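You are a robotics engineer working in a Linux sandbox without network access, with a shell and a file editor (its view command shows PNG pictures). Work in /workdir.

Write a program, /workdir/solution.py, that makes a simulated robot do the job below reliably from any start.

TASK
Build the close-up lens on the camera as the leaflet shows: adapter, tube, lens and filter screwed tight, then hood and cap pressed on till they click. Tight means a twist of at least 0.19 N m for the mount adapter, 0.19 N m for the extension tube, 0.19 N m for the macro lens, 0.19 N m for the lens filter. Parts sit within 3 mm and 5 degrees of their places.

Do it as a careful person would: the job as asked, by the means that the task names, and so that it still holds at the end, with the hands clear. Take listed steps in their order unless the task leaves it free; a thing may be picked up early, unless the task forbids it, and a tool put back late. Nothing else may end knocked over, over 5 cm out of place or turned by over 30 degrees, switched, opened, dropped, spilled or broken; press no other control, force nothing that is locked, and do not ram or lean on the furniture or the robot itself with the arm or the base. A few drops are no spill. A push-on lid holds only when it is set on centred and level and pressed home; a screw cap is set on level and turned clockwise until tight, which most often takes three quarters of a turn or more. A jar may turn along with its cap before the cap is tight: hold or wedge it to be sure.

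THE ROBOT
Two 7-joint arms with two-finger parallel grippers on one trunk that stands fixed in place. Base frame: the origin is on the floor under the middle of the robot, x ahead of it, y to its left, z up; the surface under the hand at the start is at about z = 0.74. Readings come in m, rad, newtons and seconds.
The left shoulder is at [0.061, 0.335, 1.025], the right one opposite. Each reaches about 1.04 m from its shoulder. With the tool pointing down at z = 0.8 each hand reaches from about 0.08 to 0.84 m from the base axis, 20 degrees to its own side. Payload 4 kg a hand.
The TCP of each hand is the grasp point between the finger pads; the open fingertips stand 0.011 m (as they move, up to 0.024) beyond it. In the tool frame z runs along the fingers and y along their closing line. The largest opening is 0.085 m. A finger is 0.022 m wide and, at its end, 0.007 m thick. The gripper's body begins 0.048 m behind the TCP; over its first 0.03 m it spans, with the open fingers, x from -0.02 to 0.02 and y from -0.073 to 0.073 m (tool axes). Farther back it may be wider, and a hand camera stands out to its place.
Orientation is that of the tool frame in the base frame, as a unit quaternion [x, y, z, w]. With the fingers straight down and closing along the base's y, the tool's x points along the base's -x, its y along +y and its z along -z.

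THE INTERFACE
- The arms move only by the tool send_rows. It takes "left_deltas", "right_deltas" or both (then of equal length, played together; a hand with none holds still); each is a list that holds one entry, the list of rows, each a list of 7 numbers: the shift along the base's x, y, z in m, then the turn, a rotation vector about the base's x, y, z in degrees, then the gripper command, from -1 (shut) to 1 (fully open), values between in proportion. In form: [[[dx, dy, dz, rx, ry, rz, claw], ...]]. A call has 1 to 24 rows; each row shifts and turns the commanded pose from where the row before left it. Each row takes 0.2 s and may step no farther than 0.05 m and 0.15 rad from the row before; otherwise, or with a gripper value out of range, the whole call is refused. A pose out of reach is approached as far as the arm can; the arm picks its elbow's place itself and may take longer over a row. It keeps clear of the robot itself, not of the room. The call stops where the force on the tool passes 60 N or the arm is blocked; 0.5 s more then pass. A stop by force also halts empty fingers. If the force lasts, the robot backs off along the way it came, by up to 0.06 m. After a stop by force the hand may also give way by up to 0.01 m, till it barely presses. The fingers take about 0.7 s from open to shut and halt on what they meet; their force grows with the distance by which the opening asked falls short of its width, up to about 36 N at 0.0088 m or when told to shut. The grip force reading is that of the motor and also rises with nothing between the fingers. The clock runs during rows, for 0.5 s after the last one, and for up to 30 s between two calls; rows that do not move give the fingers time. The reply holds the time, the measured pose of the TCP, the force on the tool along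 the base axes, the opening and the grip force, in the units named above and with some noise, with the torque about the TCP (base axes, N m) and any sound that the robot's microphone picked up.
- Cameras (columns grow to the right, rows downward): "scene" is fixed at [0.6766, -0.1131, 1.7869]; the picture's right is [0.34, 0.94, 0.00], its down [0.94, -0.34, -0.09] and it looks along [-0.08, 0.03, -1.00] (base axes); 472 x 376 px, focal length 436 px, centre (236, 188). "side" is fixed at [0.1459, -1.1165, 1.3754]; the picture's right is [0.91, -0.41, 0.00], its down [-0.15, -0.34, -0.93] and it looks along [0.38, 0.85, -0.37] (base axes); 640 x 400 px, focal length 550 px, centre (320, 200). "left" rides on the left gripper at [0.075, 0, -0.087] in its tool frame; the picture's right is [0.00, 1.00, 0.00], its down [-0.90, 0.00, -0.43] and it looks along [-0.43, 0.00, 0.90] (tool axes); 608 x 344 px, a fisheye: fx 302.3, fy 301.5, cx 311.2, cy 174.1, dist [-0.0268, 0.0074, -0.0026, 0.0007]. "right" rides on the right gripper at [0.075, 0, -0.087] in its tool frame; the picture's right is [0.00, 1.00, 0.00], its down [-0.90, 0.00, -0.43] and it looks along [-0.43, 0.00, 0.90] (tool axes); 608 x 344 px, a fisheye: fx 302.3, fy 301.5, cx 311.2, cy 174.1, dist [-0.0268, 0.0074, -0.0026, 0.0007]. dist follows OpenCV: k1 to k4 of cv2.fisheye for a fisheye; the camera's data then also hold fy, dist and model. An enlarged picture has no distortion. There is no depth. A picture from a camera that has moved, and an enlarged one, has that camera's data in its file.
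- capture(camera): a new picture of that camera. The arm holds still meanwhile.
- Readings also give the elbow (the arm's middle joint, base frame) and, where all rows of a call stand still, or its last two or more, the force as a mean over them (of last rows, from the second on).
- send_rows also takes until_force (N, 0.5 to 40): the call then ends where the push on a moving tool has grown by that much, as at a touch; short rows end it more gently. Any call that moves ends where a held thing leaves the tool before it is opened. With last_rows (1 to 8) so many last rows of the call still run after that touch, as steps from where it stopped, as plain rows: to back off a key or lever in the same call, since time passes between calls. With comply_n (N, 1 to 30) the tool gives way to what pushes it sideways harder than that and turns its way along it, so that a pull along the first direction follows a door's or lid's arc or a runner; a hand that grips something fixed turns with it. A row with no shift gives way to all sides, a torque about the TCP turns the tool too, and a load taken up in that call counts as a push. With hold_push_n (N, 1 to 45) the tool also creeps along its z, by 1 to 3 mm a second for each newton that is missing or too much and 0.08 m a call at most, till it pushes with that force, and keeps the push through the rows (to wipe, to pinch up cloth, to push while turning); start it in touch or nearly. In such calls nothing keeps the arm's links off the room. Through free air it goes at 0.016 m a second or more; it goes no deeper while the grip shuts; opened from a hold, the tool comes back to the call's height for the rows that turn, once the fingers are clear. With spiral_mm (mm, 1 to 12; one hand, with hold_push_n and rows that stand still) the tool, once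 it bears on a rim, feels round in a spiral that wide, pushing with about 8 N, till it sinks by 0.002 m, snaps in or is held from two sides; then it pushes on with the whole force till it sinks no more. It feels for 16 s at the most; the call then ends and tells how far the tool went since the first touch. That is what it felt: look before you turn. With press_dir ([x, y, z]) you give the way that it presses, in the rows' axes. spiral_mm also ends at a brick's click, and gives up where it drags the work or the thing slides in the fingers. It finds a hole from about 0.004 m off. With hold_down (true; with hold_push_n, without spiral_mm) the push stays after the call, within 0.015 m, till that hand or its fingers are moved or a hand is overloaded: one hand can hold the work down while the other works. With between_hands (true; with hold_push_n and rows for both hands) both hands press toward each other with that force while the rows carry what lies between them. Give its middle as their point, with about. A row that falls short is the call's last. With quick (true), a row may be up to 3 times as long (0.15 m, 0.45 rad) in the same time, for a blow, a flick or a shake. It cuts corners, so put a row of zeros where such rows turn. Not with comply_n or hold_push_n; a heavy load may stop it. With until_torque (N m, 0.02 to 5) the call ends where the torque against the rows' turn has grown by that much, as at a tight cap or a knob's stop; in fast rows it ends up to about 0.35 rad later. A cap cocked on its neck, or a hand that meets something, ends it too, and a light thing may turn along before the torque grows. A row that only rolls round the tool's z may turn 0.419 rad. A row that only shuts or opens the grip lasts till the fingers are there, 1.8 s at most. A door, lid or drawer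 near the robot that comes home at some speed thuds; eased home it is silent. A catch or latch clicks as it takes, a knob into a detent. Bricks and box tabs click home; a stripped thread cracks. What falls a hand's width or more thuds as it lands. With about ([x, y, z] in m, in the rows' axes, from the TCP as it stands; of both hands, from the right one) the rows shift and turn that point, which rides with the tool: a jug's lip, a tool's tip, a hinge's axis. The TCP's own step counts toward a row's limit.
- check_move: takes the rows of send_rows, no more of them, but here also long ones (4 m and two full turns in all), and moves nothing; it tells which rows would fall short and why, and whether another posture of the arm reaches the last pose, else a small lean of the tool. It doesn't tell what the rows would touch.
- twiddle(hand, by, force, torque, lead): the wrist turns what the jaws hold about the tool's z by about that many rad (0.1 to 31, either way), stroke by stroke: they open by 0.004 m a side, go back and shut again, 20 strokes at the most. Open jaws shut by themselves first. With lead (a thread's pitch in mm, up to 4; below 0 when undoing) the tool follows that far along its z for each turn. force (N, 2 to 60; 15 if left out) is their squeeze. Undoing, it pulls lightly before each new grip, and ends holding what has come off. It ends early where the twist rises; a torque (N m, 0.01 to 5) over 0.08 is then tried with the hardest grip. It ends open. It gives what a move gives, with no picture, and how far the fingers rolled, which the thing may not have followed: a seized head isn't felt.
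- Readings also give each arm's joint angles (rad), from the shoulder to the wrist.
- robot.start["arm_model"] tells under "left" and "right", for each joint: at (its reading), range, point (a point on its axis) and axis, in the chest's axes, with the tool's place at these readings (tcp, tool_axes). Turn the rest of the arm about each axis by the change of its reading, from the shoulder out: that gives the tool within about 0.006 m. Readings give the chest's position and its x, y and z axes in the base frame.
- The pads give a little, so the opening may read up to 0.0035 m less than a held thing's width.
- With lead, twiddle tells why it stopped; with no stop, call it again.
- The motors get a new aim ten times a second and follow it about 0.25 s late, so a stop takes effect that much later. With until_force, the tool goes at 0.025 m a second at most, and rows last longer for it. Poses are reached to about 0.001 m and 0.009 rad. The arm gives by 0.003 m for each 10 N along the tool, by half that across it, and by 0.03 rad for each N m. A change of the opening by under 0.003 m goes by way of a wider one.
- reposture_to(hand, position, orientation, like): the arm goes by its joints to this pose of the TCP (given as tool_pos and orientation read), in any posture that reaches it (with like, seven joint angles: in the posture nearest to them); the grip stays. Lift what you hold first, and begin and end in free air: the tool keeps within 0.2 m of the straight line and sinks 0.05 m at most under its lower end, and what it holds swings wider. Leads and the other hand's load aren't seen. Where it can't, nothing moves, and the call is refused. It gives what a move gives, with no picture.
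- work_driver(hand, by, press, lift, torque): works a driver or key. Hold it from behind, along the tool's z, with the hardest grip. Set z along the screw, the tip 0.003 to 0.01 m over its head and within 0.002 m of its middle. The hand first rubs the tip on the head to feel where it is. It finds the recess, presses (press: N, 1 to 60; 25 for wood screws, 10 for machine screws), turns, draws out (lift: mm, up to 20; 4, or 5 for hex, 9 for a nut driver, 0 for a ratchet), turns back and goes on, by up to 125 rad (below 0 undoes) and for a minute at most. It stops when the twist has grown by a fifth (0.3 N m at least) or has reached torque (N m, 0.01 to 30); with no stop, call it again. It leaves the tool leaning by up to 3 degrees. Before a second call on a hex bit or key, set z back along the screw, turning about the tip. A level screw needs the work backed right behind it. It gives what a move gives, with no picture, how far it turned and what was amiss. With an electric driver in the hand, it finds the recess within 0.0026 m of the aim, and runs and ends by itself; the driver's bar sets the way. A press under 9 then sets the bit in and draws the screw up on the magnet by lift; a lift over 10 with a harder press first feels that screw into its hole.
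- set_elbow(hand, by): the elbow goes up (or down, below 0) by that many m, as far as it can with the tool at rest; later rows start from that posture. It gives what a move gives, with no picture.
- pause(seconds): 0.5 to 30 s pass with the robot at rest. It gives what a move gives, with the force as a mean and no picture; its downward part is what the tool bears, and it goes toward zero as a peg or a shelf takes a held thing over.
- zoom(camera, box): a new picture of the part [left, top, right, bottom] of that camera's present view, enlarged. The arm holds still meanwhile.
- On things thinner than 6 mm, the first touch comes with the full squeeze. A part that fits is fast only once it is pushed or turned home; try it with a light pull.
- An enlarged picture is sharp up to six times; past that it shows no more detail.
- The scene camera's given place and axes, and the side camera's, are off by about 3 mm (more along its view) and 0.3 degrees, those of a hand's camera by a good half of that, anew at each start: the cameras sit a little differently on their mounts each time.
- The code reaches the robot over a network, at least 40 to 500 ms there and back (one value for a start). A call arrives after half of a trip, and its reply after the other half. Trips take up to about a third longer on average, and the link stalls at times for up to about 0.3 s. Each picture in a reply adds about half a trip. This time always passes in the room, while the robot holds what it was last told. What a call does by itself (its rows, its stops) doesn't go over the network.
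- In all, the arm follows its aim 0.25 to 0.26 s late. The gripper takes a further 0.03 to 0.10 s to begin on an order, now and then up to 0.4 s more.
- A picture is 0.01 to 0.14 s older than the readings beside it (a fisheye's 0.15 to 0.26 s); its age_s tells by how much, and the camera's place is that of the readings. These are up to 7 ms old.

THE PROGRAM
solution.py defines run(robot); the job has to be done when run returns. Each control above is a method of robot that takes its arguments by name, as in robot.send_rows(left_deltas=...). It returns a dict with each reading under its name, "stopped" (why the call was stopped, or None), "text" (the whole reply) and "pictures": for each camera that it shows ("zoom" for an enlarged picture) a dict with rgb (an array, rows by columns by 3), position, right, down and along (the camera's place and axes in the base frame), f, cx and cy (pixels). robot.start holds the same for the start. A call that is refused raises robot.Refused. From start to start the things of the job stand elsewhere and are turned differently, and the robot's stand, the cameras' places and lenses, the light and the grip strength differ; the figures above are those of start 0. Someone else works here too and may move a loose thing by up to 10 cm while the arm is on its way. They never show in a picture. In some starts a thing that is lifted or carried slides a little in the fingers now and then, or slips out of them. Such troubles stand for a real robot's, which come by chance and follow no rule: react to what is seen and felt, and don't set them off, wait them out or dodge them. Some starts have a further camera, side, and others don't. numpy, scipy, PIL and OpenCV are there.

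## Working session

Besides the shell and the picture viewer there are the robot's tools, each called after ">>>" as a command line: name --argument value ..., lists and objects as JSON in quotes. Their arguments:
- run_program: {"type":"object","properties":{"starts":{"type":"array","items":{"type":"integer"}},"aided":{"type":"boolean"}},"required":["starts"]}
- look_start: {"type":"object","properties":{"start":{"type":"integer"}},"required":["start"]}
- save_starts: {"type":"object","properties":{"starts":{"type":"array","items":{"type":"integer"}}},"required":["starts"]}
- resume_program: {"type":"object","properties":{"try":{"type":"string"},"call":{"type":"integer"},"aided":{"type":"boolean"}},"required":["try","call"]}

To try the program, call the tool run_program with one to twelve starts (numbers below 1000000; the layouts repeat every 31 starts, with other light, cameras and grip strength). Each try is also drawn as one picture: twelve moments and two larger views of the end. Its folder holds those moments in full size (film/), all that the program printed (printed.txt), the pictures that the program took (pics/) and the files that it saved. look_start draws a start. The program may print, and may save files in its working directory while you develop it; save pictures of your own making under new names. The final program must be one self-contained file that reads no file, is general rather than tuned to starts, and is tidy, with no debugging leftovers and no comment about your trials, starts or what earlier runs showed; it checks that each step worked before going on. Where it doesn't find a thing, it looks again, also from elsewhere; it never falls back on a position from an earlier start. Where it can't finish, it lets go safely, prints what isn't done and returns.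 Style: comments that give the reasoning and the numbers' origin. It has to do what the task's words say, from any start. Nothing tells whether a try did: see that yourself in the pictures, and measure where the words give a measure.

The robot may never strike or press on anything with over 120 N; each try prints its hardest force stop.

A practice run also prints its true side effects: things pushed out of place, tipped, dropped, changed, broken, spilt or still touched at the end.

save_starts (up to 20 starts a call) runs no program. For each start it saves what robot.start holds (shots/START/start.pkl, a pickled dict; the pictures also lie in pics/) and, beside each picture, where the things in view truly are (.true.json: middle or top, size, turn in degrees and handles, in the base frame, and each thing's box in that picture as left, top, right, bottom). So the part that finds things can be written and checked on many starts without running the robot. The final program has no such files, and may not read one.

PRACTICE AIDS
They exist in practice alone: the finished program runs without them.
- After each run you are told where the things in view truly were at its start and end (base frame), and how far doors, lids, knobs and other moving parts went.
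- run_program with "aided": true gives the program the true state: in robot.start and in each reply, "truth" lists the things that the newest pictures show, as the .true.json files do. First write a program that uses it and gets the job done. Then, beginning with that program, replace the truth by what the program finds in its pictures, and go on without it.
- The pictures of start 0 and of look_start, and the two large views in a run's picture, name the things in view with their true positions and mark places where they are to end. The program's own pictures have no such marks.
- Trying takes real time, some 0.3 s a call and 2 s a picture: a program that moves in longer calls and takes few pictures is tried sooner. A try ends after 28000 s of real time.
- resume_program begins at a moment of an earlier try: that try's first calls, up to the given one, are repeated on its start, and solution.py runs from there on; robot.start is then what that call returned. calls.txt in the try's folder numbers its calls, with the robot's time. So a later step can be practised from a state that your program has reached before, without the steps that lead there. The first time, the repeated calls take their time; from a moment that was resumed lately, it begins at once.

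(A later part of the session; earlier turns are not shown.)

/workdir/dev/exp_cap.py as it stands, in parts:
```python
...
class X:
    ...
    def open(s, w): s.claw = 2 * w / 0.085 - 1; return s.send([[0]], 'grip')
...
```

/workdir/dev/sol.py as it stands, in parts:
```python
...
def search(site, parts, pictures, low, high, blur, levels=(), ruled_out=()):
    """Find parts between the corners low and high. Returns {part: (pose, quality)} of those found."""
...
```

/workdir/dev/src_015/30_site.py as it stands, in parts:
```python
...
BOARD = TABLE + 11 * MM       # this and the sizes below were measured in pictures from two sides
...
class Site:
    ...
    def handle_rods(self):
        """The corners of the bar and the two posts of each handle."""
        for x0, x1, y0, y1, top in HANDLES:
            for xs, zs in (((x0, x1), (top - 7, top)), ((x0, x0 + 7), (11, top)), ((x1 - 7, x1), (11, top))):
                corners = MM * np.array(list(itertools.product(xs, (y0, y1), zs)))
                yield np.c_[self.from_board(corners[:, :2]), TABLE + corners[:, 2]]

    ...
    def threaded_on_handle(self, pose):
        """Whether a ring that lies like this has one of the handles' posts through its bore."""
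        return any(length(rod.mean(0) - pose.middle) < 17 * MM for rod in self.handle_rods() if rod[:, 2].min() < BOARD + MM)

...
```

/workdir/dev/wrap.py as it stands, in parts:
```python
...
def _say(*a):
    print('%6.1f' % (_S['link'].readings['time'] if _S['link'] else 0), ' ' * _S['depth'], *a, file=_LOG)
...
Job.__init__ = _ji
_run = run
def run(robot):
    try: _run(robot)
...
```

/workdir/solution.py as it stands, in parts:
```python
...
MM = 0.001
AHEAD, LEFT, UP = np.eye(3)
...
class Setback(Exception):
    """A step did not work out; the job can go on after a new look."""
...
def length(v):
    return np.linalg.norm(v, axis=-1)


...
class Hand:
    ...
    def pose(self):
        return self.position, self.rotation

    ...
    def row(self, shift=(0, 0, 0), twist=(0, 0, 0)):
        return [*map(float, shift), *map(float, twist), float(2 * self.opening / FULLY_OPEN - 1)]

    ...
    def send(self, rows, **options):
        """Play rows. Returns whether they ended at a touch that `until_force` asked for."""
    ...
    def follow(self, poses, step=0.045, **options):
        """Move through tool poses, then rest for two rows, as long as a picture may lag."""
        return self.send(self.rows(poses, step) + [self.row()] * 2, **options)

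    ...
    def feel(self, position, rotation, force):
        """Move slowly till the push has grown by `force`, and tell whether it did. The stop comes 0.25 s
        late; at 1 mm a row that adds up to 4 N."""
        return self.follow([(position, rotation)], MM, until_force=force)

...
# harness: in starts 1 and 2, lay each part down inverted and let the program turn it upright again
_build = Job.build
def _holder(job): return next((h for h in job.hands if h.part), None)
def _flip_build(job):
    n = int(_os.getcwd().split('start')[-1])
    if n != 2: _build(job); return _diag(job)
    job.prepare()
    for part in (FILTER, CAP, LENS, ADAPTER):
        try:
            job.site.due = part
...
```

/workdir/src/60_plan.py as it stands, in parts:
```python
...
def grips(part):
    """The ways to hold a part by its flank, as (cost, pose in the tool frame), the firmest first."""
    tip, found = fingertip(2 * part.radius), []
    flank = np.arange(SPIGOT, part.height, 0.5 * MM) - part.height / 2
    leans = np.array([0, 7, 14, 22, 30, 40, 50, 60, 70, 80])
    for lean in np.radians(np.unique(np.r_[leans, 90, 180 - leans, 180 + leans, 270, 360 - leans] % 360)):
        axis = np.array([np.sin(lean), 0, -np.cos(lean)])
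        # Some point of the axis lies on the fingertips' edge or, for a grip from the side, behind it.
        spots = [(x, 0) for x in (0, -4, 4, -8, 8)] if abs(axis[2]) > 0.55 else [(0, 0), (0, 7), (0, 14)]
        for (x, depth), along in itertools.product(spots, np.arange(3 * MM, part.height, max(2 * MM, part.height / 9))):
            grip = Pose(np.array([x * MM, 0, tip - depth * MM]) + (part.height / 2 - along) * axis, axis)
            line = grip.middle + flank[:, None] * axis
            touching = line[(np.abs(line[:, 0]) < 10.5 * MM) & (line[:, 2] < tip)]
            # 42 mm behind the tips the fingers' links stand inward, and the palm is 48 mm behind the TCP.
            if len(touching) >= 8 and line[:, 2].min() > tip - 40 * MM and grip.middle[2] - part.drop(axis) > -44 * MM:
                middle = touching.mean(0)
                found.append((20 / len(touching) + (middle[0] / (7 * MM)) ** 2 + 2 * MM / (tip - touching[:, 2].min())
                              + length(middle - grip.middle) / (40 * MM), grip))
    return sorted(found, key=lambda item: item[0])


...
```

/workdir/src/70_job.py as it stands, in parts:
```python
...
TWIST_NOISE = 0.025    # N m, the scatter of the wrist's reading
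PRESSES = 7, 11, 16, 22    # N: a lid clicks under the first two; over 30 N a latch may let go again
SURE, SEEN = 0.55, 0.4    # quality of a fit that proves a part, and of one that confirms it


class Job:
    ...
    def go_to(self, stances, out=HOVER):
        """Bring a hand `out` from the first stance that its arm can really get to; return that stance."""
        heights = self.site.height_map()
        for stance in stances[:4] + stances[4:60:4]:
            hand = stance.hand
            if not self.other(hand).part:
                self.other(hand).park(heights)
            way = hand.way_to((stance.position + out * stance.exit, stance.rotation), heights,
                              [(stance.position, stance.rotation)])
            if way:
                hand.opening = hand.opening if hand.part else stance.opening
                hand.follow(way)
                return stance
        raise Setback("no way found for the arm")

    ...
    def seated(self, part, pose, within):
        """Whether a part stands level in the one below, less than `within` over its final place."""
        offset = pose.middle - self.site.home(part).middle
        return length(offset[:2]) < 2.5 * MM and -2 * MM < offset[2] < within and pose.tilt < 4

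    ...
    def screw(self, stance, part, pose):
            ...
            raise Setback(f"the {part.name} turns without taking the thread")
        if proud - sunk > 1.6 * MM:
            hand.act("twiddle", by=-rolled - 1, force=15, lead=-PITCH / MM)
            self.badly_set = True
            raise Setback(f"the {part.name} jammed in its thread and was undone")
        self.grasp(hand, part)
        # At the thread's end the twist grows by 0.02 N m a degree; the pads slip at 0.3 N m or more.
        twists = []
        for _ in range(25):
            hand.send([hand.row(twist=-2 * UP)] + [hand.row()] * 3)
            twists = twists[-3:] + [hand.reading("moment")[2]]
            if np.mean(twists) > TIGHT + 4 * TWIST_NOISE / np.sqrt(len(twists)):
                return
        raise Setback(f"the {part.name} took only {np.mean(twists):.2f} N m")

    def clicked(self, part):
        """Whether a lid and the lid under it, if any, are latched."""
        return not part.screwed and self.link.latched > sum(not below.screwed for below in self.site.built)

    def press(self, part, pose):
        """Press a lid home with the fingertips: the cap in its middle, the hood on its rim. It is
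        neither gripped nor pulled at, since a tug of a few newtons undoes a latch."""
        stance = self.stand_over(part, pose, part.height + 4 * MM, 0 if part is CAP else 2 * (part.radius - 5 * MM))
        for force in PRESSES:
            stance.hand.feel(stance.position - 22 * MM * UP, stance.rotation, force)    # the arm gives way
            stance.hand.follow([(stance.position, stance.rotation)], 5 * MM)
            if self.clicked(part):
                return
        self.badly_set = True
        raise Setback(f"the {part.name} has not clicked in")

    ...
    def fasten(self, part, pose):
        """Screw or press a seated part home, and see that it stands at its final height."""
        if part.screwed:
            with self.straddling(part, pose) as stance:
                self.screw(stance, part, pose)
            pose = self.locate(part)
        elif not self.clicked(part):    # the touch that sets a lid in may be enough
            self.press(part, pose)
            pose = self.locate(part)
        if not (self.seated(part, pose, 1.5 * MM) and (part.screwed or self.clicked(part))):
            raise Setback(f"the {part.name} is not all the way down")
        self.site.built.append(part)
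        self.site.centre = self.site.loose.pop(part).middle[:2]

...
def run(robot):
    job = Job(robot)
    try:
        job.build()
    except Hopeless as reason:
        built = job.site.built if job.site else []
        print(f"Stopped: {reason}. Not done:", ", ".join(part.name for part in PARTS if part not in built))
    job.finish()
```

```bash
cd /workdir && cat runs/017_start2/printed.txt; grep -v go_to runs/017_start2/log.txt | grep -v " \. [lr] " | grep -v "= fit\|= settle\|= search\|= best_fit\|^ *[0-9.]* *      " | cut -c1-200 | head -150; head -20 runs/017_start2/calls.txt
```

```text
harness filter the lens filter is not squarely between the fingers
Setback: the lens filter is not squarely between the fingers
Setback: the lens filter is not squarely between the fingers
harness cap the hood cap is not squarely between the fingers
   7.7  > calibrate  left
  29.7  camera_error [-0.556  0.381  3.523] centre [595.362  80.574] [0.6, 0.08, 0.761]
  29.7  > calibrate  right
  60.8  camera_error [ 0.493  0.638 -1.251] centre [594.682  79.729] [0.6, 0.08, 0.761]
  60.8  > locate  filter
  60.8   > survey  []
  94.8   > inspect  filter (727.1 279.9 753.8 tilt 25.3 az 5)
 140.1   = inspect -> (726.9 280.5 755.0 tilt 23.6 az -0) TRUE [728 280 755] tilt 23 3s
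 140.1  = locate -> (726.9 280.5 755.0 tilt 23.6 az -0) TRUE [728 280 755] tilt 23 43s
 140.1  > pick_up  filter (726.9 280.5 755.0 tilt 23.6 az -0)
 140.1   = pickups  [left, right] filter (726.9 280.5 755.0 tilt 23.6 az -0)  [ 0.404 -0.08 ] [] -> [23: St(left c3.4 p[727 281 774] tilt2 roll184 o70)] TRUE [728 280 755] tilt 23 
 149.9   > approach  St(left c3.4 p[727 281 774] tilt2 roll184 o70) filter (726.9 280.5 755.0 tilt 23.6 az -0)
 154.0   = approach -> (727.2 280.4 754.8 tilt 23.0 az -1) TRUE [728 280 755] tilt 23 
 160.0  > measure_grip  left
 160.0  = measure_grip -> True  
 160.0  > hand_over  left
 189.8  ! hand_over Setback('the lens filter is not squarely between the fingers')
 189.8  > recover 
 189.8  > finish 
 189.8   > deliver  left
 189.8    > measure_grip  left
 189.8    = measure_grip -> True  3s
 189.8    = deliveries  left filter (1.7 1.8 18.1 tilt 20.8 az -177) [ 0.404 -0.08 ]  -> (9.081 other hand None []) TRUE [449   0 970] tilt 90 
 189.8    > hand_over  left
 194.9     > measure_grip  left
 194.9     = measure_grip -> True  
 220.8    ! hand_over Setback('the lens filter is not squarely between the fingers')
 220.8   ! deliver Setback('the lens filter is not squarely between the fingers')
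 220.8   > recover 
 220.8   > deliver  left
 220.8    > measure_grip  left
 220.8    = measure_grip -> True  
 220.8    = deliveries  left filter (1.2 1.6 18.3 tilt 21.8 az -175) [ 0.404 -0.08 ]  -> (9.177 other hand None []) TRUE [449  -1 968] tilt 92 
 220.8    > hand_over  left
 223.2     > measure_grip  left
 223.2     = measure_grip -> True  
 248.7    ! hand_over Setback('the lens filter is not squarely between the fingers')
 248.7   ! deliver Setback('the lens filter is not squarely between the fingers')
 248.7   > recover 
 248.7   > deliver  left
 248.7    > measure_grip  left
 248.7    = measure_grip -> True  
 248.7    = deliveries  left filter (1.3 1.6 17.2 tilt 26.0 az 180) [ 0.404 -0.08 ]  -> (26.8 table (403.7 -80.0 752.5 tilt 180.0 az -180) [20: St(left c1.8 p[407 -72 767] tilt26 roll67 o70)]) TRUE [4
 254.6    > set_down  St(left c1.8 p[407 -72 767] tilt26 roll67 o70) (403.7 -80.0 752.5 tilt 180.0 az -180)
 270.3  > locate  cap
 270.3   > inspect  cap (712.5 -102.2 757.4 tilt 0.9 az 82)
 281.6   = inspect -> (713.6 -102.4 757.5 tilt 0.3 az 33) TRUE [ 715 -102  758] tilt 0 2s
 281.6  = locate -> (713.6 -102.4 757.5 tilt 0.3 az 33) TRUE [ 715 -102  758] tilt 0 2s
 281.6  > pick_up  cap (713.6 -102.4 757.5 tilt 0.3 az 33)
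 281.6   = pickups  [left, right] cap (713.6 -102.4 757.5 tilt 0.3 az 33)  [ 0.404 -0.24 ] [] -> [40: St(right c3.1 p[ 712 -104  777] tilt7 roll168 o74)] TRUE [ 715 -102  758] tilt 0 
 291.6   > approach  St(right c3.1 p[ 712 -104  777] tilt7 roll168 o74) cap (713.6 -102.4 757.5 tilt 0.3 az 33)
 297.4   = approach -> (713.9 -102.5 758.3 tilt 0.6 az -142) TRUE [ 715 -102  758] tilt 0 
 302.9  > measure_grip  right
 302.9  = measure_grip -> True  
 302.9  > hand_over  right
 333.0  ! hand_over Setback('the hood cap is not squarely between the fingers')
 333.0  > recover 
 333.0  > finish 
 333.0   > deliver  right
 333.0    > measure_grip  right
 333.0    = measure_grip -> True  
 333.0    = deliveries  right cap (1.5 0.6 15.0 tilt 6.2 az -172) [ 0.404 -0.24 ]  -> (7.623 other hand None []) TRUE [452   0 970] tilt 90 
 333.0    > hand_over  right
 337.1     > measure_grip  right
 337.1     = measure_grip -> True  
 361.4   > deliver  left
 361.4    > measure_grip  left
 361.4    = measure_grip -> True  2s
 361.4    = deliveries  left cap (-2.0 0.1 21.3 tilt 178.6 az -103) [ 0.404 -0.24 ]  -> (5.073 table (403.7 -240.0 747.0 tilt 0.0 az 0) [29: St(left c0.1 p[ 402 -240  768] tilt1 roll79 o74)]) TRUE [45
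 373.9    > set_down  St(left c0.1 p[ 402 -240  768] tilt1 roll79 o74) (403.7 -240.0 747.0 tilt 0.0 az 0)
 390.7  > locate  lens
 390.7   > inspect  lens (556.8 -59.0 782.0 tilt 0.4 az 43)
 402.9   = inspect -> (557.5 -59.1 782.8 tilt 0.2 az -39) TRUE [559 -59 782] tilt 0 7s
 402.9  = locate -> (557.5 -59.1 782.8 tilt 0.2 az -39) TRUE [559 -59 782] tilt 0 7s
 402.9  > pick_up  lens (557.5 -59.1 782.8 tilt 0.2 az -39)
 402.9   = pickups  [left, right] lens (557.5 -59.1 782.8 tilt 0.2 az -39)  [0.404 0.24 ] [] -> [48: St(left c0.6 p[557 -59 795] tilt0 roll178 o72)] TRUE [559 -59 782] tilt 0 
 420.4   > approach  St(left c0.6 p[557 -59 795] tilt0 roll178 o72) lens (557.5 -59.1 782.8 tilt 0.2 az -39)
 424.6   = approach -> (558.3 -58.3 782.6 tilt 0.3 az -99) TRUE [559 -59 782] tilt 0 
 430.5  > measure_grip  left
 430.5  = measure_grip -> True  
 430.5  > hand_over  left
 458.0  > deliver  right
 458.0   = deliveries  right lens (0.0 0.0 26.6 tilt 180.0 az -180) [0.404 0.24 ]  -> (5 table (403.7 240.0 771.5 tilt 0.0 az 0) [29: St(right c0.0 p[404 240 798] tilt0 roll239 o72)]) TRUE [449   0 96
 463.6   > set_down  St(right c0.0 p[404 240 798] tilt0 roll239 o72) (403.7 240.0 771.5 tilt 0.0 az 0)
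 473.9  FLIPPED lens
 473.9  > locate  lens
 473.9   > inspect  lens (403.1 240.7 772.0 tilt 0.1 az -180)
 490.7   = inspect -> (402.8 240.7 772.6 tilt 179.6 az -168) TRUE [404 241 771] tilt 180 9s
 490.7  = locate -> (402.8 240.7 772.6 tilt 179.6 az -168) TRUE [404 241 771] tilt 180 9s
 490.7  > pick_up  lens (402.8 240.7 772.6 tilt 179.6 az -168)
 490.7   = pickups  [left, right] lens (402.8 240.7 772.6 tilt 179.6 az -168)  [0.359 0.04 ] [] -> [152: St(left c7.6 p[403 241 786] tilt0 roll204 o72)] TRUE [404 241 771] tilt 180 7s
 509.0   > approach  St(left c7.6 p[403 241 786] tilt0 roll204 o72) lens (402.8 240.7 772.6 tilt 179.6 az -168)
 515.1   = approach -> (403.1 240.7 771.8 tilt 179.7 az 51) TRUE [404 241 771] tilt 180 
 520.6  > deliver  left
 520.6   > measure_grip  left
 520.6   = measure_grip -> True  
 520.6   = deliveries  left lens (0.3 -0.3 13.4 tilt 0.7 az 6) [0.404 0.24 ]  -> (7.072 other hand None []) TRUE [404 240 836] tilt 180 
 520.6   > hand_over  left
 525.3    > measure_grip  left
 525.3    = measure_grip -> True  2s
 550.3  > deliver  right
 550.3   > measure_grip  right
 550.3   = measure_grip -> True  3s
 550.3   = deliveries  right lens (3.3 0.7 25.2 tilt 179.3 az 147) [0.404 0.24 ]  -> (5.036 table (403.7 240.0 771.5 tilt 0.0 az 0) [29: St(right c0.0 p[407 239 797] tilt1 roll69 o72)]) TRUE [450  -2 
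 564.8   > set_down  St(right c0.0 p[407 239 797] tilt1 roll69 o72) (403.7 240.0 771.5 tilt 0.0 az 0)
 575.7  > locate  lens
 575.7   > inspect  lens (404.0 240.2 773.0 tilt 0.2 az -40)
 592.5   = inspect -> (403.7 239.7 771.9 tilt 0.1 az -37) TRUE [405 239 771] tilt 0 8s
 592.5  = locate -> (403.7 239.7 771.9 tilt 0.1 az -37) TRUE [405 239 771] tilt 0 8s
 592.5  RESTORED lens (403.7 239.7 771.9 tilt 0.1 az -37)
 592.5  > locate  adapter
 592.5   > inspect  adapter (449.5 87.3 750.4 tilt 7.7 az 21)
 610.3   = inspect -> (450.2 87.7 749.6 tilt 0.4 az -17) TRUE [451  87 749] tilt 0 3s
 610.3  = locate -> (450.2 87.7 749.6 tilt 0.4 az -17) TRUE [451  87 749] tilt 0 3s
 610.3  > pick_up  adapter (450.2 87.7 749.6 tilt 0.4 az -17)
 610.3   = pickups  [left, right] adapter (450.2 87.7 749.6 tilt 0.4 az -17)  [0.359 0.04 ] [] -> [35: St(left c1.2 p[450  88 767] tilt0 roll212 o74)] TRUE [451  87 749] tilt 0 
 618.0   > approach  St(left c1.2 p[450  88 767] tilt0 roll212 o74) adapter (450.2 87.7 749.6 tilt 0.4 az -17)
 624.0   = approach -> (450.3 87.4 749.8 tilt 0.5 az -168) TRUE [451  87 749] tilt 0 
 629.5  > measure_grip  left
 629.5  = measure_grip -> True  
 629.5  > hand_over  left
 656.7  > deliver  right
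 656.7   = deliveries  right adapter (0.0 0.0 19.2 tilt 180.0 az -180) [0.404 0.08 ]  -> (5 table (403.7 80.0 749.5 tilt 0.0 az 0) [30: St(right c0.0 p[404  80 769] tilt0 roll230 o74)]) TRUE [451   0 
 662.2   > set_down  St(right c0.0 p[404  80 769] tilt0 roll230 o74) (403.7 80.0 749.5 tilt 0.0 az 0)
 672.9  FLIPPED adapter
 672.9  > locate  adapter
 672.9   > inspect  adapter (403.6 79.2 749.5 tilt 0.1 az 90)
 689.2   = inspect -> (402.7 79.6 749.5 tilt 179.5 az 64) TRUE [403  79 750] tilt 180 3s
 689.2  = locate -> (402.7 79.6 749.5 tilt 179.5 az 64) TRUE [403  79 750] tilt 180 3s
 689.2  > pick_up  adapter (402.7 79.6 749.5 tilt 179.5 az 64)
 689.2   = pickups  [left, right] adapter (402.7 79.6 749.5 tilt 179.5 az 64)  [0.359 0.   ] [] -> [32: St(left c8.4 p[403  79 765] tilt0 roll97 o74)] TRUE [403  79 750] tilt 180 6s
 706.3   > approach  St(left c8.4 p[403  79 765] tilt0 roll97 o74) adapter (402.7 79.6 749.5 tilt 179.5 az 64)
 712.3   = approach -> (403.0 80.2 748.8 tilt 179.8 az 84) TRUE [403  79 750] tilt 180 
 717.8  > deliver  left
 717.8   > measure_grip  left
 717.8   = measure_grip -> True  4s
 717.8   = deliveries  left adapter (0.5 1.0 15.6 tilt 0.6 az 23) [0.404 0.08 ]  -> (7.06 other hand None []) TRUE [402  80 814] tilt 180 
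 717.8   > hand_over  left
 727.5    > measure_grip  left
 727.5    = measure_grip -> True  
 750.5  > deliver  right
 750.5   > measure_grip  right
 750.5   = measure_grip -> True  3s
 750.5   = deliveries  right adapter (2.3 0.6 19.6 tilt 179.6 az 167) [0.404 0.08 ]  -> (5.022 table (403.7 80.0 749.5 tilt 0.0 az 0) [29: St(right c0.0 p[406  79 769] tilt0 roll60 o74)]) TRUE [451   
 764.1   > set_down  St(right c0.0 p[406  79 769] tilt0 roll60 o74) (403.7 80.0 749.5 tilt 0.0 az 0)
 774.1  > locate  adapter
 774.1   > inspect  adapter (403.0 80.4 751.1 tilt 0.1 az 102)
 791.2   = inspect -> (403.2 84.7 749.8 tilt 0.6 az -22) TRUE [404  84 749] tilt 0 4s
 791.2  = locate -> (403.2 84.7 749.8 tilt 0.6 az -22) TRUE [404  84 749] tilt 0 4s
 791.2  RESTORED adapter (403.2 84.7 749.8 tilt 0.6 az -22)
1 0.4 s check_move
2 3.9 s send_rows
3 4.2 s check_move
4 7.7 s send_rows
5 7.9 s capture
6 8.5 s check_move
7 12.4 s send_rows
8 12.8 s zoom
9 14.9 s check_move
10 18.7 s send_rows
11 18.9 s zoom
12 20.9 s check_move
13 24.7 s send_rows
14 24.9 s zoom
15 26.9 s check_move
16 29.7 s send_rows
17 29.9 s zoom
18 32.0 s check_move
19 37.5 s send_rows
20 39.0 s send_rows
```

```bash
cd /workdir && awk '$1>=160 && $1<=370' runs/017_start2/log.txt | grep -E " \. [lr] |hand_over|= fit" | sed -E 's/ j \[[^]]*\]//; s/M \[[^]]*\]//; s/stopped in.*asked/STOP/' | cut -c1-190 | head -110
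```

```text
 160.0     . l 5  [727.1 280.3 838.8] t1.8 F [ 0.1 -0.6 -0.4]  w51.7 d [-0.2  0.1 -0.2] 
 160.0   = fit filter (726.8 280.9 819.8 tilt 23.1 az -0) [pic25] 0.002 4 -> ((726.4 280.6 820.1 tilt 23.2 az 0) 0.8971) TRUE [727 280 820] tilt 23 
 160.0  > hand_over  left
 164.6      . l 15  [441.8  17.8 969.8] t89.7 F [-0.7  0.1 -0.4]  w51.7 d [-1.5  0.3 -0.6] 
 170.6      . r 24  [ 432.3 -154.   987.1] t76.7 F [ 0.2  0.6 -0.4]  w72.2 d [-1.6  0.   1.4] 
 172.5      . r 6  [ 447.2 -104.   970.1] t90.0 F [ 0.9 -0.1  0.4]  w72.2 d [-0.9 -1.3  0.2] 
 176.8     . r 11 {'until_force': 5} [448.  -23.8 969.5] t89.9 F [ 0.5 -0.4 -0.4]  w72.2 d [-0.5 -1.1  0.1] 
 178.7     . r 1  [448.7 -23.8 969.8] t89.9 F [ 0.9 -0.5  0.5]  w46.0 d [ 0.3 -0.8  0.3] 
 179.8     . r 1  [448.3 -23.7 969.9] t89.9 F [ 0.1  0.2 -0.8]  w72.1 d [-0.1 -0.5  0.4] 
 181.9     . r 7  [ 448.5 -114.   970.7] t89.9 F [-0.2 -0.1 -0.1]  w72.1 d [ 0.2 -0.3  0.7] 
 187.8     . r 24  [ 365.9 -399.7 1062.8] t13.2 F [-0.1  0.1  0.3]  w72.1 d [ 1.3  0.5 -1. ] 
 189.8     . r 6  [ 351.1 -449.3 1078.6] t0.1 F [-0.8 -0.7  0. ]  w72.1 d [ 0.8  0.6 -1.1] 
 189.8  ! hand_over Setback('the lens filter is not squarely between the fingers')
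 189.8     = fit filter (448.5 0.3 969.3 tilt 90.0 az -90) [pic26] 0.002 4 -> ((449.9 1.3 971.4 tilt 91.4 az -90) 0.771) TRUE [449   0 970] tilt 90 
 189.8    > hand_over  left
 194.9        . l 4  [441.2  16.3 968.1] t91.4 F [ 0.  -0.1 -1.1]  w51.7 d [-0.8  0.1  0.3] 
 194.9      = fit filter (449.2 0.1 970.4 tilt 89.8 az -90) [pic27] 0.002 4 -> ((449.0 -0.1 970.1 tilt 90.6 az -90) 0.774) TRUE [448  -1 969] tilt 92 
 201.3        . r 24  [ 435.3 -154.3  983.3] t77.3 F [-0.3  0.3  0.4]  w72.1 d [ 1.1  0.1 -1.9] 
 203.2        . r 6  [ 449.3 -102.9  966.8] t90.6 F [-0.4 -1.2 -0.4]  w72.1 d [ 0.3  0.2 -1.7] 
 207.6       . r 10 {'until_force': 5} [449.1 -23.6 968.6] t90.7 F [-0.3  0.4  0.2]  w72.1 d [ 0.2 -0.5 -1.2] 
 209.4       . r 1  [449.4 -24.6 968.2] t90.5 F [-0.5 -3.1  0.6]  w46.1 d [ 0.4 -1.4 -1.3] 
 210.7       . r 1  [448.8 -23.8 968.2] t90.5 F [-0.6 -0.2  0.7]  w72.4 d [-0.3 -0.2 -1. ] 
 212.8       . r 7  [ 448.3 -113.8  967.2] t90.6 F [ 0.9 -0.3  0.1]  w72.4 d [-0.3 -0.  -0. ] 
 218.9       . r 24  [ 365.3 -400.6 1063.3] t13.3 F [ 0.1 -0.4 -0.2]  w72.4 d [ 0.7 -0.4  0. ] 
 220.8       . r 6  [ 350.6 -450.7 1080.2] t0.2 F [ 0.8 -0.4  0.1]  w72.4 d [ 0.4 -0.6  0.2] 
 220.8    ! hand_over Setback('the lens filter is not squarely between the fingers')
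 220.8     = fit filter (449.4 -0.4 969.8 tilt 90.6 az -90) [pic28] 0.002 4 -> ((449.2 -0.6 969.9 tilt 90.7 az -91) 0.7611) TRUE [449  -1 968] tilt 92 
 220.8    > hand_over  left
 223.2        . l 4  [442.4  16.8 967.7] t92.1 F [ 0.4 -0.2 -0.3]  w51.7 d [0.2 0.3 0. ] 
 223.2      = fit filter (450.2 0.3 970.0 tilt 90.1 az -90) [pic29] 0.002 4 -> ((450.3 0.1 969.9 tilt 90.6 az -90) 0.7585) TRUE [450  -1 968] tilt 93 
 229.6        . r 24  [ 435.3 -153.6  985.8] t76.9 F [ 0.  -0.1  0.8]  w72.4 d [0.4 0.8 0.5] 
 231.5        . r 6  [ 451.  -103.2  969.6] t90.7 F [-0.7  1.  -0.3]  w72.4 d [ 1.3 -0.5  0.6] 
 235.9       . r 10 {'until_force': 5} [451.4 -22.8 970.4] t90.6 F [-0.3 -0.8 -0.7]  w72.4 d [1.3 0.1 0.8] 
 237.7       . r 1  [451.5 -23.5 970.3] t90.1 F [-0.9 -2.8  0.1]  w45.9 d [ 1.1 -0.6  0.5] 
 239.0       . r 1  [451.7 -22.4 970.8] t90.1 F [-1.1 -0.2  0.6]  w72.3 d [1.  0.6 0.9] 
 241.1       . r 7  [ 452.1 -112.8  971.3] t90.1 F [-0.4  0.  -0.3]  w72.3 d [ 1.  -0.4  1.4] 
 247.0       . r 24  [ 363.4 -411.6 1069. ] t10.3 F [-0.4 -0.7 -0.5]  w72.3 d [ 1.6 -0.5  1.5] 
 248.7       . r 5  [ 351.2 -450.2 1081. ] t0.4 F [-0.4 -0.7  0.8]  w72.3 d [ 0.8 -0.1  0.6] 
 248.7    ! hand_over Setback('the lens filter is not squarely between the fingers')
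 248.7     = fit filter (450.3 -0.0 970.0 tilt 90.6 az -90) [pic30] 0.002 4 -> ((449.9 1.3 970.1 tilt 88.1 az -94) 0.7846) TRUE [450  -1 968] tilt 93 
 254.6       . l 21  [406.  -72.  832.1] t26.2 F [ 0.1 -0.2 -0.4]  w51.7 d [-0.6 -0.3 -0.3] 
 257.4       . l 7 {'until_force': 5} [406.9 -72.6 789. ] t25.7 F [-0.1  0.  -0.6]  w51.7 d [ 0.1 -0.9 -0.4] 
 259.1       . l 4 {'until_force': 5} [407.  -72.1 775.3] t25.7 F [-0.6  0.  -0.4]  w51.7 d [ 0.2 -0.4 -0.1] 
 262.3       . l 14 {'until_force': 3} [407.1 -72.  764.8] t26.1 F [ 1.2 -0.5  0.4]  w51.7 d [ 0.3 -0.3  1.4] stopped in row 12 (left hand): the force on the tool changed by as much as 
 263.4       . l 1  [407.  -72.  764.8] t26.1 F [ 0.2  0.6 -0.6]  w70.0 d [-0.1  0.   0. ] 
 265.1       . l 4 {'until_force': 5} [407.3 -71.4 779.9] t26.1 F [-0.9 -0.7 -0.9]  w70.0 d [0.3 0.6 0.1] 
 270.3     . l 20  [ 350.2  451.1 1081.7] t0.4 F [-1.   0.4 -0.3]  w70.0 d [0.2 1.1 1.7] 
 275.3       . r 17  [ 712.4 -103.   882.4] t0.1 F [-0.3  0.3 -0.1]  w85.3 d [-0.1 -0.8  0.5] 
 281.6       . r 24  [ 698.8 -108.   880.8] t6.9 F [ 0.6 -0.6  0.9]  w85.3 d [ 0.6 -0.8 -0.2] 
 281.6    = fit cap (713.6 -102.4 757.5 tilt 0.3 az 21) [pic31, pic32] 0.0015 3 -> ((713.6 -102.4 757.5 tilt 0.3 az 33) 0.8687) TRUE [ 715 -102  758] tilt 0 
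 290.6      . r 24  [ 711.1 -104.2  842.2] t6.6 F [-0.3  0.2 -0.4]  w74.5 d [-0.5 -0.7  0.1] 
 291.6      . r 1  [ 711.2 -104.3  842.3] t6.6 F [ 0.7 -0.2 -0.4]  w74.5 d [-0.3 -0.6  0.2] 
 291.6    = fit cap (713.6 -102.4 757.5 tilt 0.3 az 33) [pic33] [0.002, 0.002, 0.0003] 1 -> ((713.7 -102.2 758.6 tilt 0.7 az -143) 0.8614) TRUE [ 715 -102  758] tilt 0 
 295.6      . r 9 {'until_force': 5} [ 711.  -103.5  779.1] t6.7 F [0.2 0.7 0.3]  w74.5 d [-0.7 -0.2  0.9] 
 295.6    = fit cap (713.7 -102.2 758.6 tilt 0.7 az -143) [pic34] [0.002, 0.002, 0.0003] 1 -> ((713.9 -102.5 758.3 tilt 0.6 az -142) 0.8887) TRUE [ 715 -102  758] tilt 0 
 297.4      . r 3 {'until_force': 5} [ 711.1 -103.3  778.3] t6.6 F [ 0.6 -0.8  0.4]  w74.5 d [-0.8  0.3  0.5] 
 299.2     . r 1  [ 711.1 -103.4  778.7] t6.7 F [0.2 0.  0.1]  w56.2 d [-0.6  0.1  0.7] 
 301.1     . r 4 {'until_force': 5} [ 711.4 -103.8  798.3] t6.7 F [ 0.1 -0.1  0.3]  w56.2 d [-0.2 -0.3  0.2] 
 302.9     . r 5  [ 711.5 -103.9  843.2] t6.7 F [0.8 0.  0.3]  w56.2 d [-0.  -0.3  0. ] 
 302.9   = fit cap (714.3 -103.0 822.8 tilt 0.6 az -142) [pic35] 0.002 4 -> ((713.7 -102.8 822.5 tilt 1.1 az -14) 0.7732) TRUE [ 715 -102  823] tilt 1 
 302.9  > hand_over  right
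 307.6      . r 16  [447.7 -20.7 970.8] t88.8 F [ 0.4  0.1 -0.3]  w56.2 d [ 0.4 -0.1  0.4] 
 313.6      . l 24  [435.7 153.5 988.2] t76.6 F [-0.2  0.6 -0.3]  w76.0 d [0.2 0.2 1.5] 
 315.5      . l 6  [450.4 101.9 971.3] t90.1 F [-1.3  0.   0.1]  w76.0 d [0.  0.3 0.7] 
 319.9     . l 11 {'until_force': 5} [450.   22.  969.8] t90.0 F [ 0.4 -0.5 -0.4]  w76.0 d [-0.4  0.4 -0.5] 
 321.7     . l 1  [451.2  23.1 969.9] t90.3 F [2.  1.6 0.6]  w48.0 d [ 0.9  1.4 -0.3] 
 323.0     . l 1  [450.4  21.4 969.7] t90.2 F [0.5 0.4 0.3]  w76.3 d [-0.1 -0.7 -0.4] 
 325.1     . l 7  [450.6 111.1 969. ] t90.2 F [ 0.7 -0.5 -0.6]  w76.3 d [ 0.3 -0.3 -0.6] 
 331.1     . l 24  [ 365.6  401.5 1063.8] t13.4 F [-0.9  0.2  0.6]  w76.3 d [0.7 1.7 0.2] 
 333.0     . l 6  [ 350.5  451.2 1080.2] t0.2 F [-1.1 -0.1  0.2]  w76.3 d [0.3 0.8 0.1] 
 333.0  ! hand_over Setback('the hood cap is not squarely between the fingers')
 333.0     = fit cap (450.7 -0.1 970.1 tilt 90.1 az 90) [pic36] 0.002 4 -> ((451.4 -6.1 969.7 tilt 90.3 az 89) 0.455) TRUE [452   0 970] tilt 90 
 333.0    > hand_over  right
 337.1        . r 4  [446.9 -15.2 970.9] t89.2 F [-0.6  0.4 -0.2]  w56.2 d [-0.  -0.5  0.1] 
 337.1      = fit cap (450.1 -0.5 970.1 tilt 90.0 az 90) [pic37] 0.002 4 -> ((450.2 -0.9 970.4 tilt 89.8 az 89) 0.4313) TRUE [451   5 971] tilt 90 
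 345.2        . l 24  [440.6 141.4 983. ] t79.4 F [0.5 0.3 0.5]  w76.3 d [1.1 0.1 0.1] 
 346.9        . l 5  [451.7 101.1 970.2] t89.8 F [-0.1  0.9  0.8]  w76.3 d [ 0.3  0.2 -0.1] 
 351.2       . l 11 {'until_force': 5} [451.1  20.8 970.6] t90.2 F [ 0.3 -0.1 -1. ]  w76.3 d [ 0.7 -0.1  0.2] 
 353.1       . l 1  [451.   21.1 970.6] t90.4 F [0.5 0.  0.6]  w56.0 d [0.4 0.2 0.2] 
 354.2       . r 1  [446.8 -15.3 970.9] t89.4 F [-0.3 -0.5  0.1]  w76.1 d [-0.1 -0.5  0.1] 
 356.3       . r 7  [ 438.1 -104.9  971.7] t89.4 F [ 0.7  0.4 -0.6]  w76.1 d [ 1.3 -0.2 -0.2] 
 361.4       . r 20  [ 349.9 -449.8 1080.7] t0.0 F [ 0.2 -0.4  0.5]  w76.1 d [-0.1  0.2  0.7] 
 361.4     = fit cap (450.8 -0.7 970.8 tilt 90.4 az 89) [pic38] 0.002 4 -> ((450.9 0.2 972.3 tilt 89.7 az 91) 0.4937) TRUE [451   5 971] tilt 90 
```

```bash
cd /workdir && python3 - <<'E'
import re,glob
for s in [5,6,7,10,11,12,14,15,19,30]:
    L=open(f'runs/017_start{s}/log.txt').read().split('\n')
    out=[];i=0
    while i<len(L):
        if '> screw' in L[i]:
            part=re.search(r'\) (\w+) \(',L[i]).group(1); j=i+1; tw=[]; rolled=0;Fs=[]
            while ' . ' in L[j] :
                m=re.search(r'F \[([^\]]*)\] M \[([^\]]*)\] w([\d.]+)',L[j]); 
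                F=[float(x) for x in m.group(1).split()];M=[float(x) for x in m.group(2).split()]
                r=re.search(r'fingers rolled=([\d.-]+)',L[j])
                if r: rolled+=float(r.group(1))
                if re.search(r'\. [lr] 4  \[',L[j]): tw.append(M[2]); Fs.append(F)
                j+=1
            out.append(f'{part[:4]} {rolled:.1f} '+','.join('%.2f'%t for t in tw[-5:])+f' n{len(tw)} F{Fs[-1] if Fs else ""}')
            i=j
        i+=1
    print(s); print('   '+'\n   '.join(out))
    print('   setbacks:',[l for l in open(f'runs/017_start{s}/printed.txt').read().split('\n') if 'Setback' in l and 'all the way' not in l])
E
```

```text
5
   adap 18.6 0.31 n1 F[1.8, -0.2, 1.9]
   tube 18.6 0.29,0.28 n2 F[4.5, 1.1, -0.2]
   lens 18.4 0.34 n1 F[2.9, -0.4, 2.2]
   filt 18.4 0.31 n1 F[1.9, 0.4, 0.5]
   setbacks: ['Setback: the lens filter is no longer where it was']
6
   adap 18.7 0.32 n1 F[-2.5, -0.7, 3.0]
   tube 18.7 0.22,0.35 n2 F[-0.4, -0.4, -0.4]
   lens 18.6 0.15,0.33,0.32 n3 F[0.2, -0.1, 0.7]
   filt 18.6 0.32 n1 F[-2.5, -1.1, 0.0]
   setbacks: []
7
   adap 18.6 0.30 n1 F[-0.8, 0.5, 3.1]
   tube 18.6 0.21,0.36 n2 F[-0.7, -0.8, -0.2]
   lens 18.6 0.23,0.31 n2 F[-0.5, -0.2, 0.4]
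   filt 18.4 0.23,0.27,0.30 n3 F[-1.5, -1.8, -0.6]
   setbacks: []
10
   adap 18.4 0.26,0.35 n2 F[0.4, 1.8, 0.0]
   tube 18.4 0.30 n1 F[0.4, -1.7, 0.0]
   lens 18.4 0.20,0.34 n2 F[0.4, 2.1, 2.5]
   filt 18.4 0.27,0.33 n2 F[2.2, -0.6, 2.6]
   setbacks: ['Setback: the extension tube slipped out of the right hand']
11
   adap 18.6 0.19,0.56 n2 F[0.4, -1.4, 0.4]
   tube 18.6 0.26,0.33 n2 F[0.2, -0.1, 2.4]
   lens 18.4 0.25,0.42 n2 F[-0.5, -0.1, 0.0]
   filt 18.4 0.29,0.71 n2 F[-3.0, -2.7, 0.9]
   setbacks: []
12
   adap 18.7 0.29,0.38 n2 F[0.8, 0.6, 3.0]
   tube 18.6 0.24,0.44 n2 F[2.5, 0.3, -0.6]
   lens 18.7 0.06,0.18,0.32,0.34,0.35 n7 F[2.5, 0.1, 0.9]
   filt 18.6 0.21,0.30,0.29 n3 F[0.4, 1.1, -0.5]
   setbacks: []
14
   adap 18.0 0.22,0.34 n2 F[0.8, 0.6, -0.2]
   tube 18.7 0.25,0.37 n2 F[-0.4, 0.2, 3.2]
   lens 18.0 0.30 n1 F[-0.4, -2.5, 0.2]
   filt 18.6 0.26,0.31 n2 F[1.3, 0.7, 2.7]
   setbacks: ['Setback: the lens filter slipped out of the left hand']
15
   adap 18.7 0.30 n1 F[-0.4, 0.0, 0.3]
   tube 18.6 0.28,0.31 n2 F[-0.9, -1.0, 0.3]
   lens 18.6 0.26,0.29 n2 F[0.0, -1.6, 0.4]
   filt 18.6 0.18,0.30,0.28 n3 F[0.9, -0.3, 0.2]
   setbacks: []
19
   adap 18.7 0.22,0.28,0.35 n3 F[-0.3, -2.7, 2.5]
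   tube 18.7 0.15,0.34,0.38 n3 F[-0.1, 0.0, -0.4]
   lens 18.0 0.33 n1 F[-0.4, -2.5, 3.3]
   filt 18.6 0.22,0.30,0.33 n3 F[-0.4, -0.6, 0.5]
   setbacks: []
30
   adap 18.7 0.28,0.30 n2 F[0.5, -0.5, 2.2]
   tube 18.5 0.22,0.34 n2 F[0.5, 0.8, 0.8]
   lens 18.6 0.25,0.33 n2 F[0.6, 0.2, 1.0]
   filt 18.6 0.23,0.27,0.31 n3 F[1.5, -0.2, 3.8]
   setbacks: ['Setback: the extension tube is no longer where it was']
```

```bash
cd /workdir && cp -r src dev/src_017 && python3 - <<'E'
p='src/70_job.py'; s=open(p).read()
def rep(a,b):
    global s
    assert s.count(a)==1,(a,s.count(a)); s=s.replace(a,b)
rep('''PRESSES = 7, 11, 16, 22    # N: a lid clicks under the first two; over 30 N a latch may let go again
SURE, SEEN = 0.55, 0.4    # quality of a fit that proves a part, and of one that confirms it
''','''PRESSES = 12, 16, 20   # N; a lid needs about 10 N to click, and 30 N can spring its latch again
SURE, SEEN = 0.55, 0.4    # quality of a fit that proves a part, and of one that confirms it
''')
rep('''        for _ in range(25):
            hand.send([hand.row(twist=-2 * UP)] + [hand.row()] * 3)''','''        for _ in range(40):
            hand.send([hand.row(twist=-1 * UP)] + [hand.row()] * 3)''')
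rep('''        for force in PRESSES:
            stance.hand.feel(stance.position - 22 * MM * UP, stance.rotation, force)    # the arm gives way
            stance.hand.follow([(stance.position, stance.rotation)], 5 * MM)
            if self.clicked(part):''','''        hand = stance.hand
        for force in PRESSES:
            if not hand.feel(stance.position - 10 * MM * UP, stance.rotation, 3):
                raise Setback(f"the {part.name} is not under the fingers")
            hand.send([hand.row()] * 7, hold_push_n=force)    # it takes about a second to go home
            hand.follow([(stance.position + 5 * MM * UP, stance.rotation)], 5 * MM)
            if self.clicked(part):''')
rep('''        if not (self.seated(part, pose, 1.5 * MM) and (part.screwed or self.clicked(part))):
            raise Setback(f"the {part.name} is not all the way down")''','''        # A thread must be down by more than half. A lid has its click as proof, within the task's 3 mm.
        if not (self.seated(part, pose, part.proud / 2) if part.screwed
                else self.seated(part, pose, 2.6 * MM) and self.clicked(part)):
            raise Setback(f"the {part.name} is not all the way down")''')
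rep('''    except Hopeless as reason:
        built''','''    except Exception as reason:    # whatever it was, the hands still have to let go safely
        built''')
open(p,'w').write(s)
p='src/30_site.py'; s=open(p).read()
rep('''        return any(length(rod.mean(0) - pose.middle) < 17 * MM for rod in self.handle_rods() if rod[:, 2].min() < BOARD + MM)''','''        posts = [rod for rod in self.handle_rods() if rod[:, 2].min() < BOARD + MM]
        return any(length(post.mean(0) - pose.middle) < 17 * MM for post in posts)''')
open(p,'w').write(s)
p='src/60_plan.py'; s=open(p).read()
rep('''        for (x, depth), along in itertools.product(spots, np.arange(3 * MM, part.height, max(2 * MM, part.height / 9))):''','''        for (x, depth), along in itertools.product(spots, heights):''')
rep('''    leans = np.array([0, 7, 14, 22''','''    heights = np.arange(3 * MM, part.height, max(2 * MM, part.height / 9))
    leans = np.array([0, 7, 14, 22''')
open(p,'w').write(s)
p='dev/wrap.py'; s=open(p).read()
rep('''_run = run
''','''_build = Job.build
def _b(self):
    try: _build(self)
    except BaseException: _tb.print_exc(file=_LOG); raise
    finally: _say('JOB END', self.link.latched, self.site and self.site.built)
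Job.build = _b
_run = run
''')
open(p,'w').write(s)
E
python3 build.py wrap && awk 'length>120{print FILENAME": "FNR": "length}' src/*.py; python3 -c "import ast;ast.parse(open('solution.py').read())"; df -h /workdir /tmp | tail -2; du -sh runs; free -m
```

```text
/dev/vda        252G  5.0G   77G   7% /
/dev/vda        252G  5.0G   77G   7% /
3.5G	runs
               total        used        free      shared  buff/cache   available
Mem:            3987         406        3523          13         314        3580
Swap:              0           0           0
```

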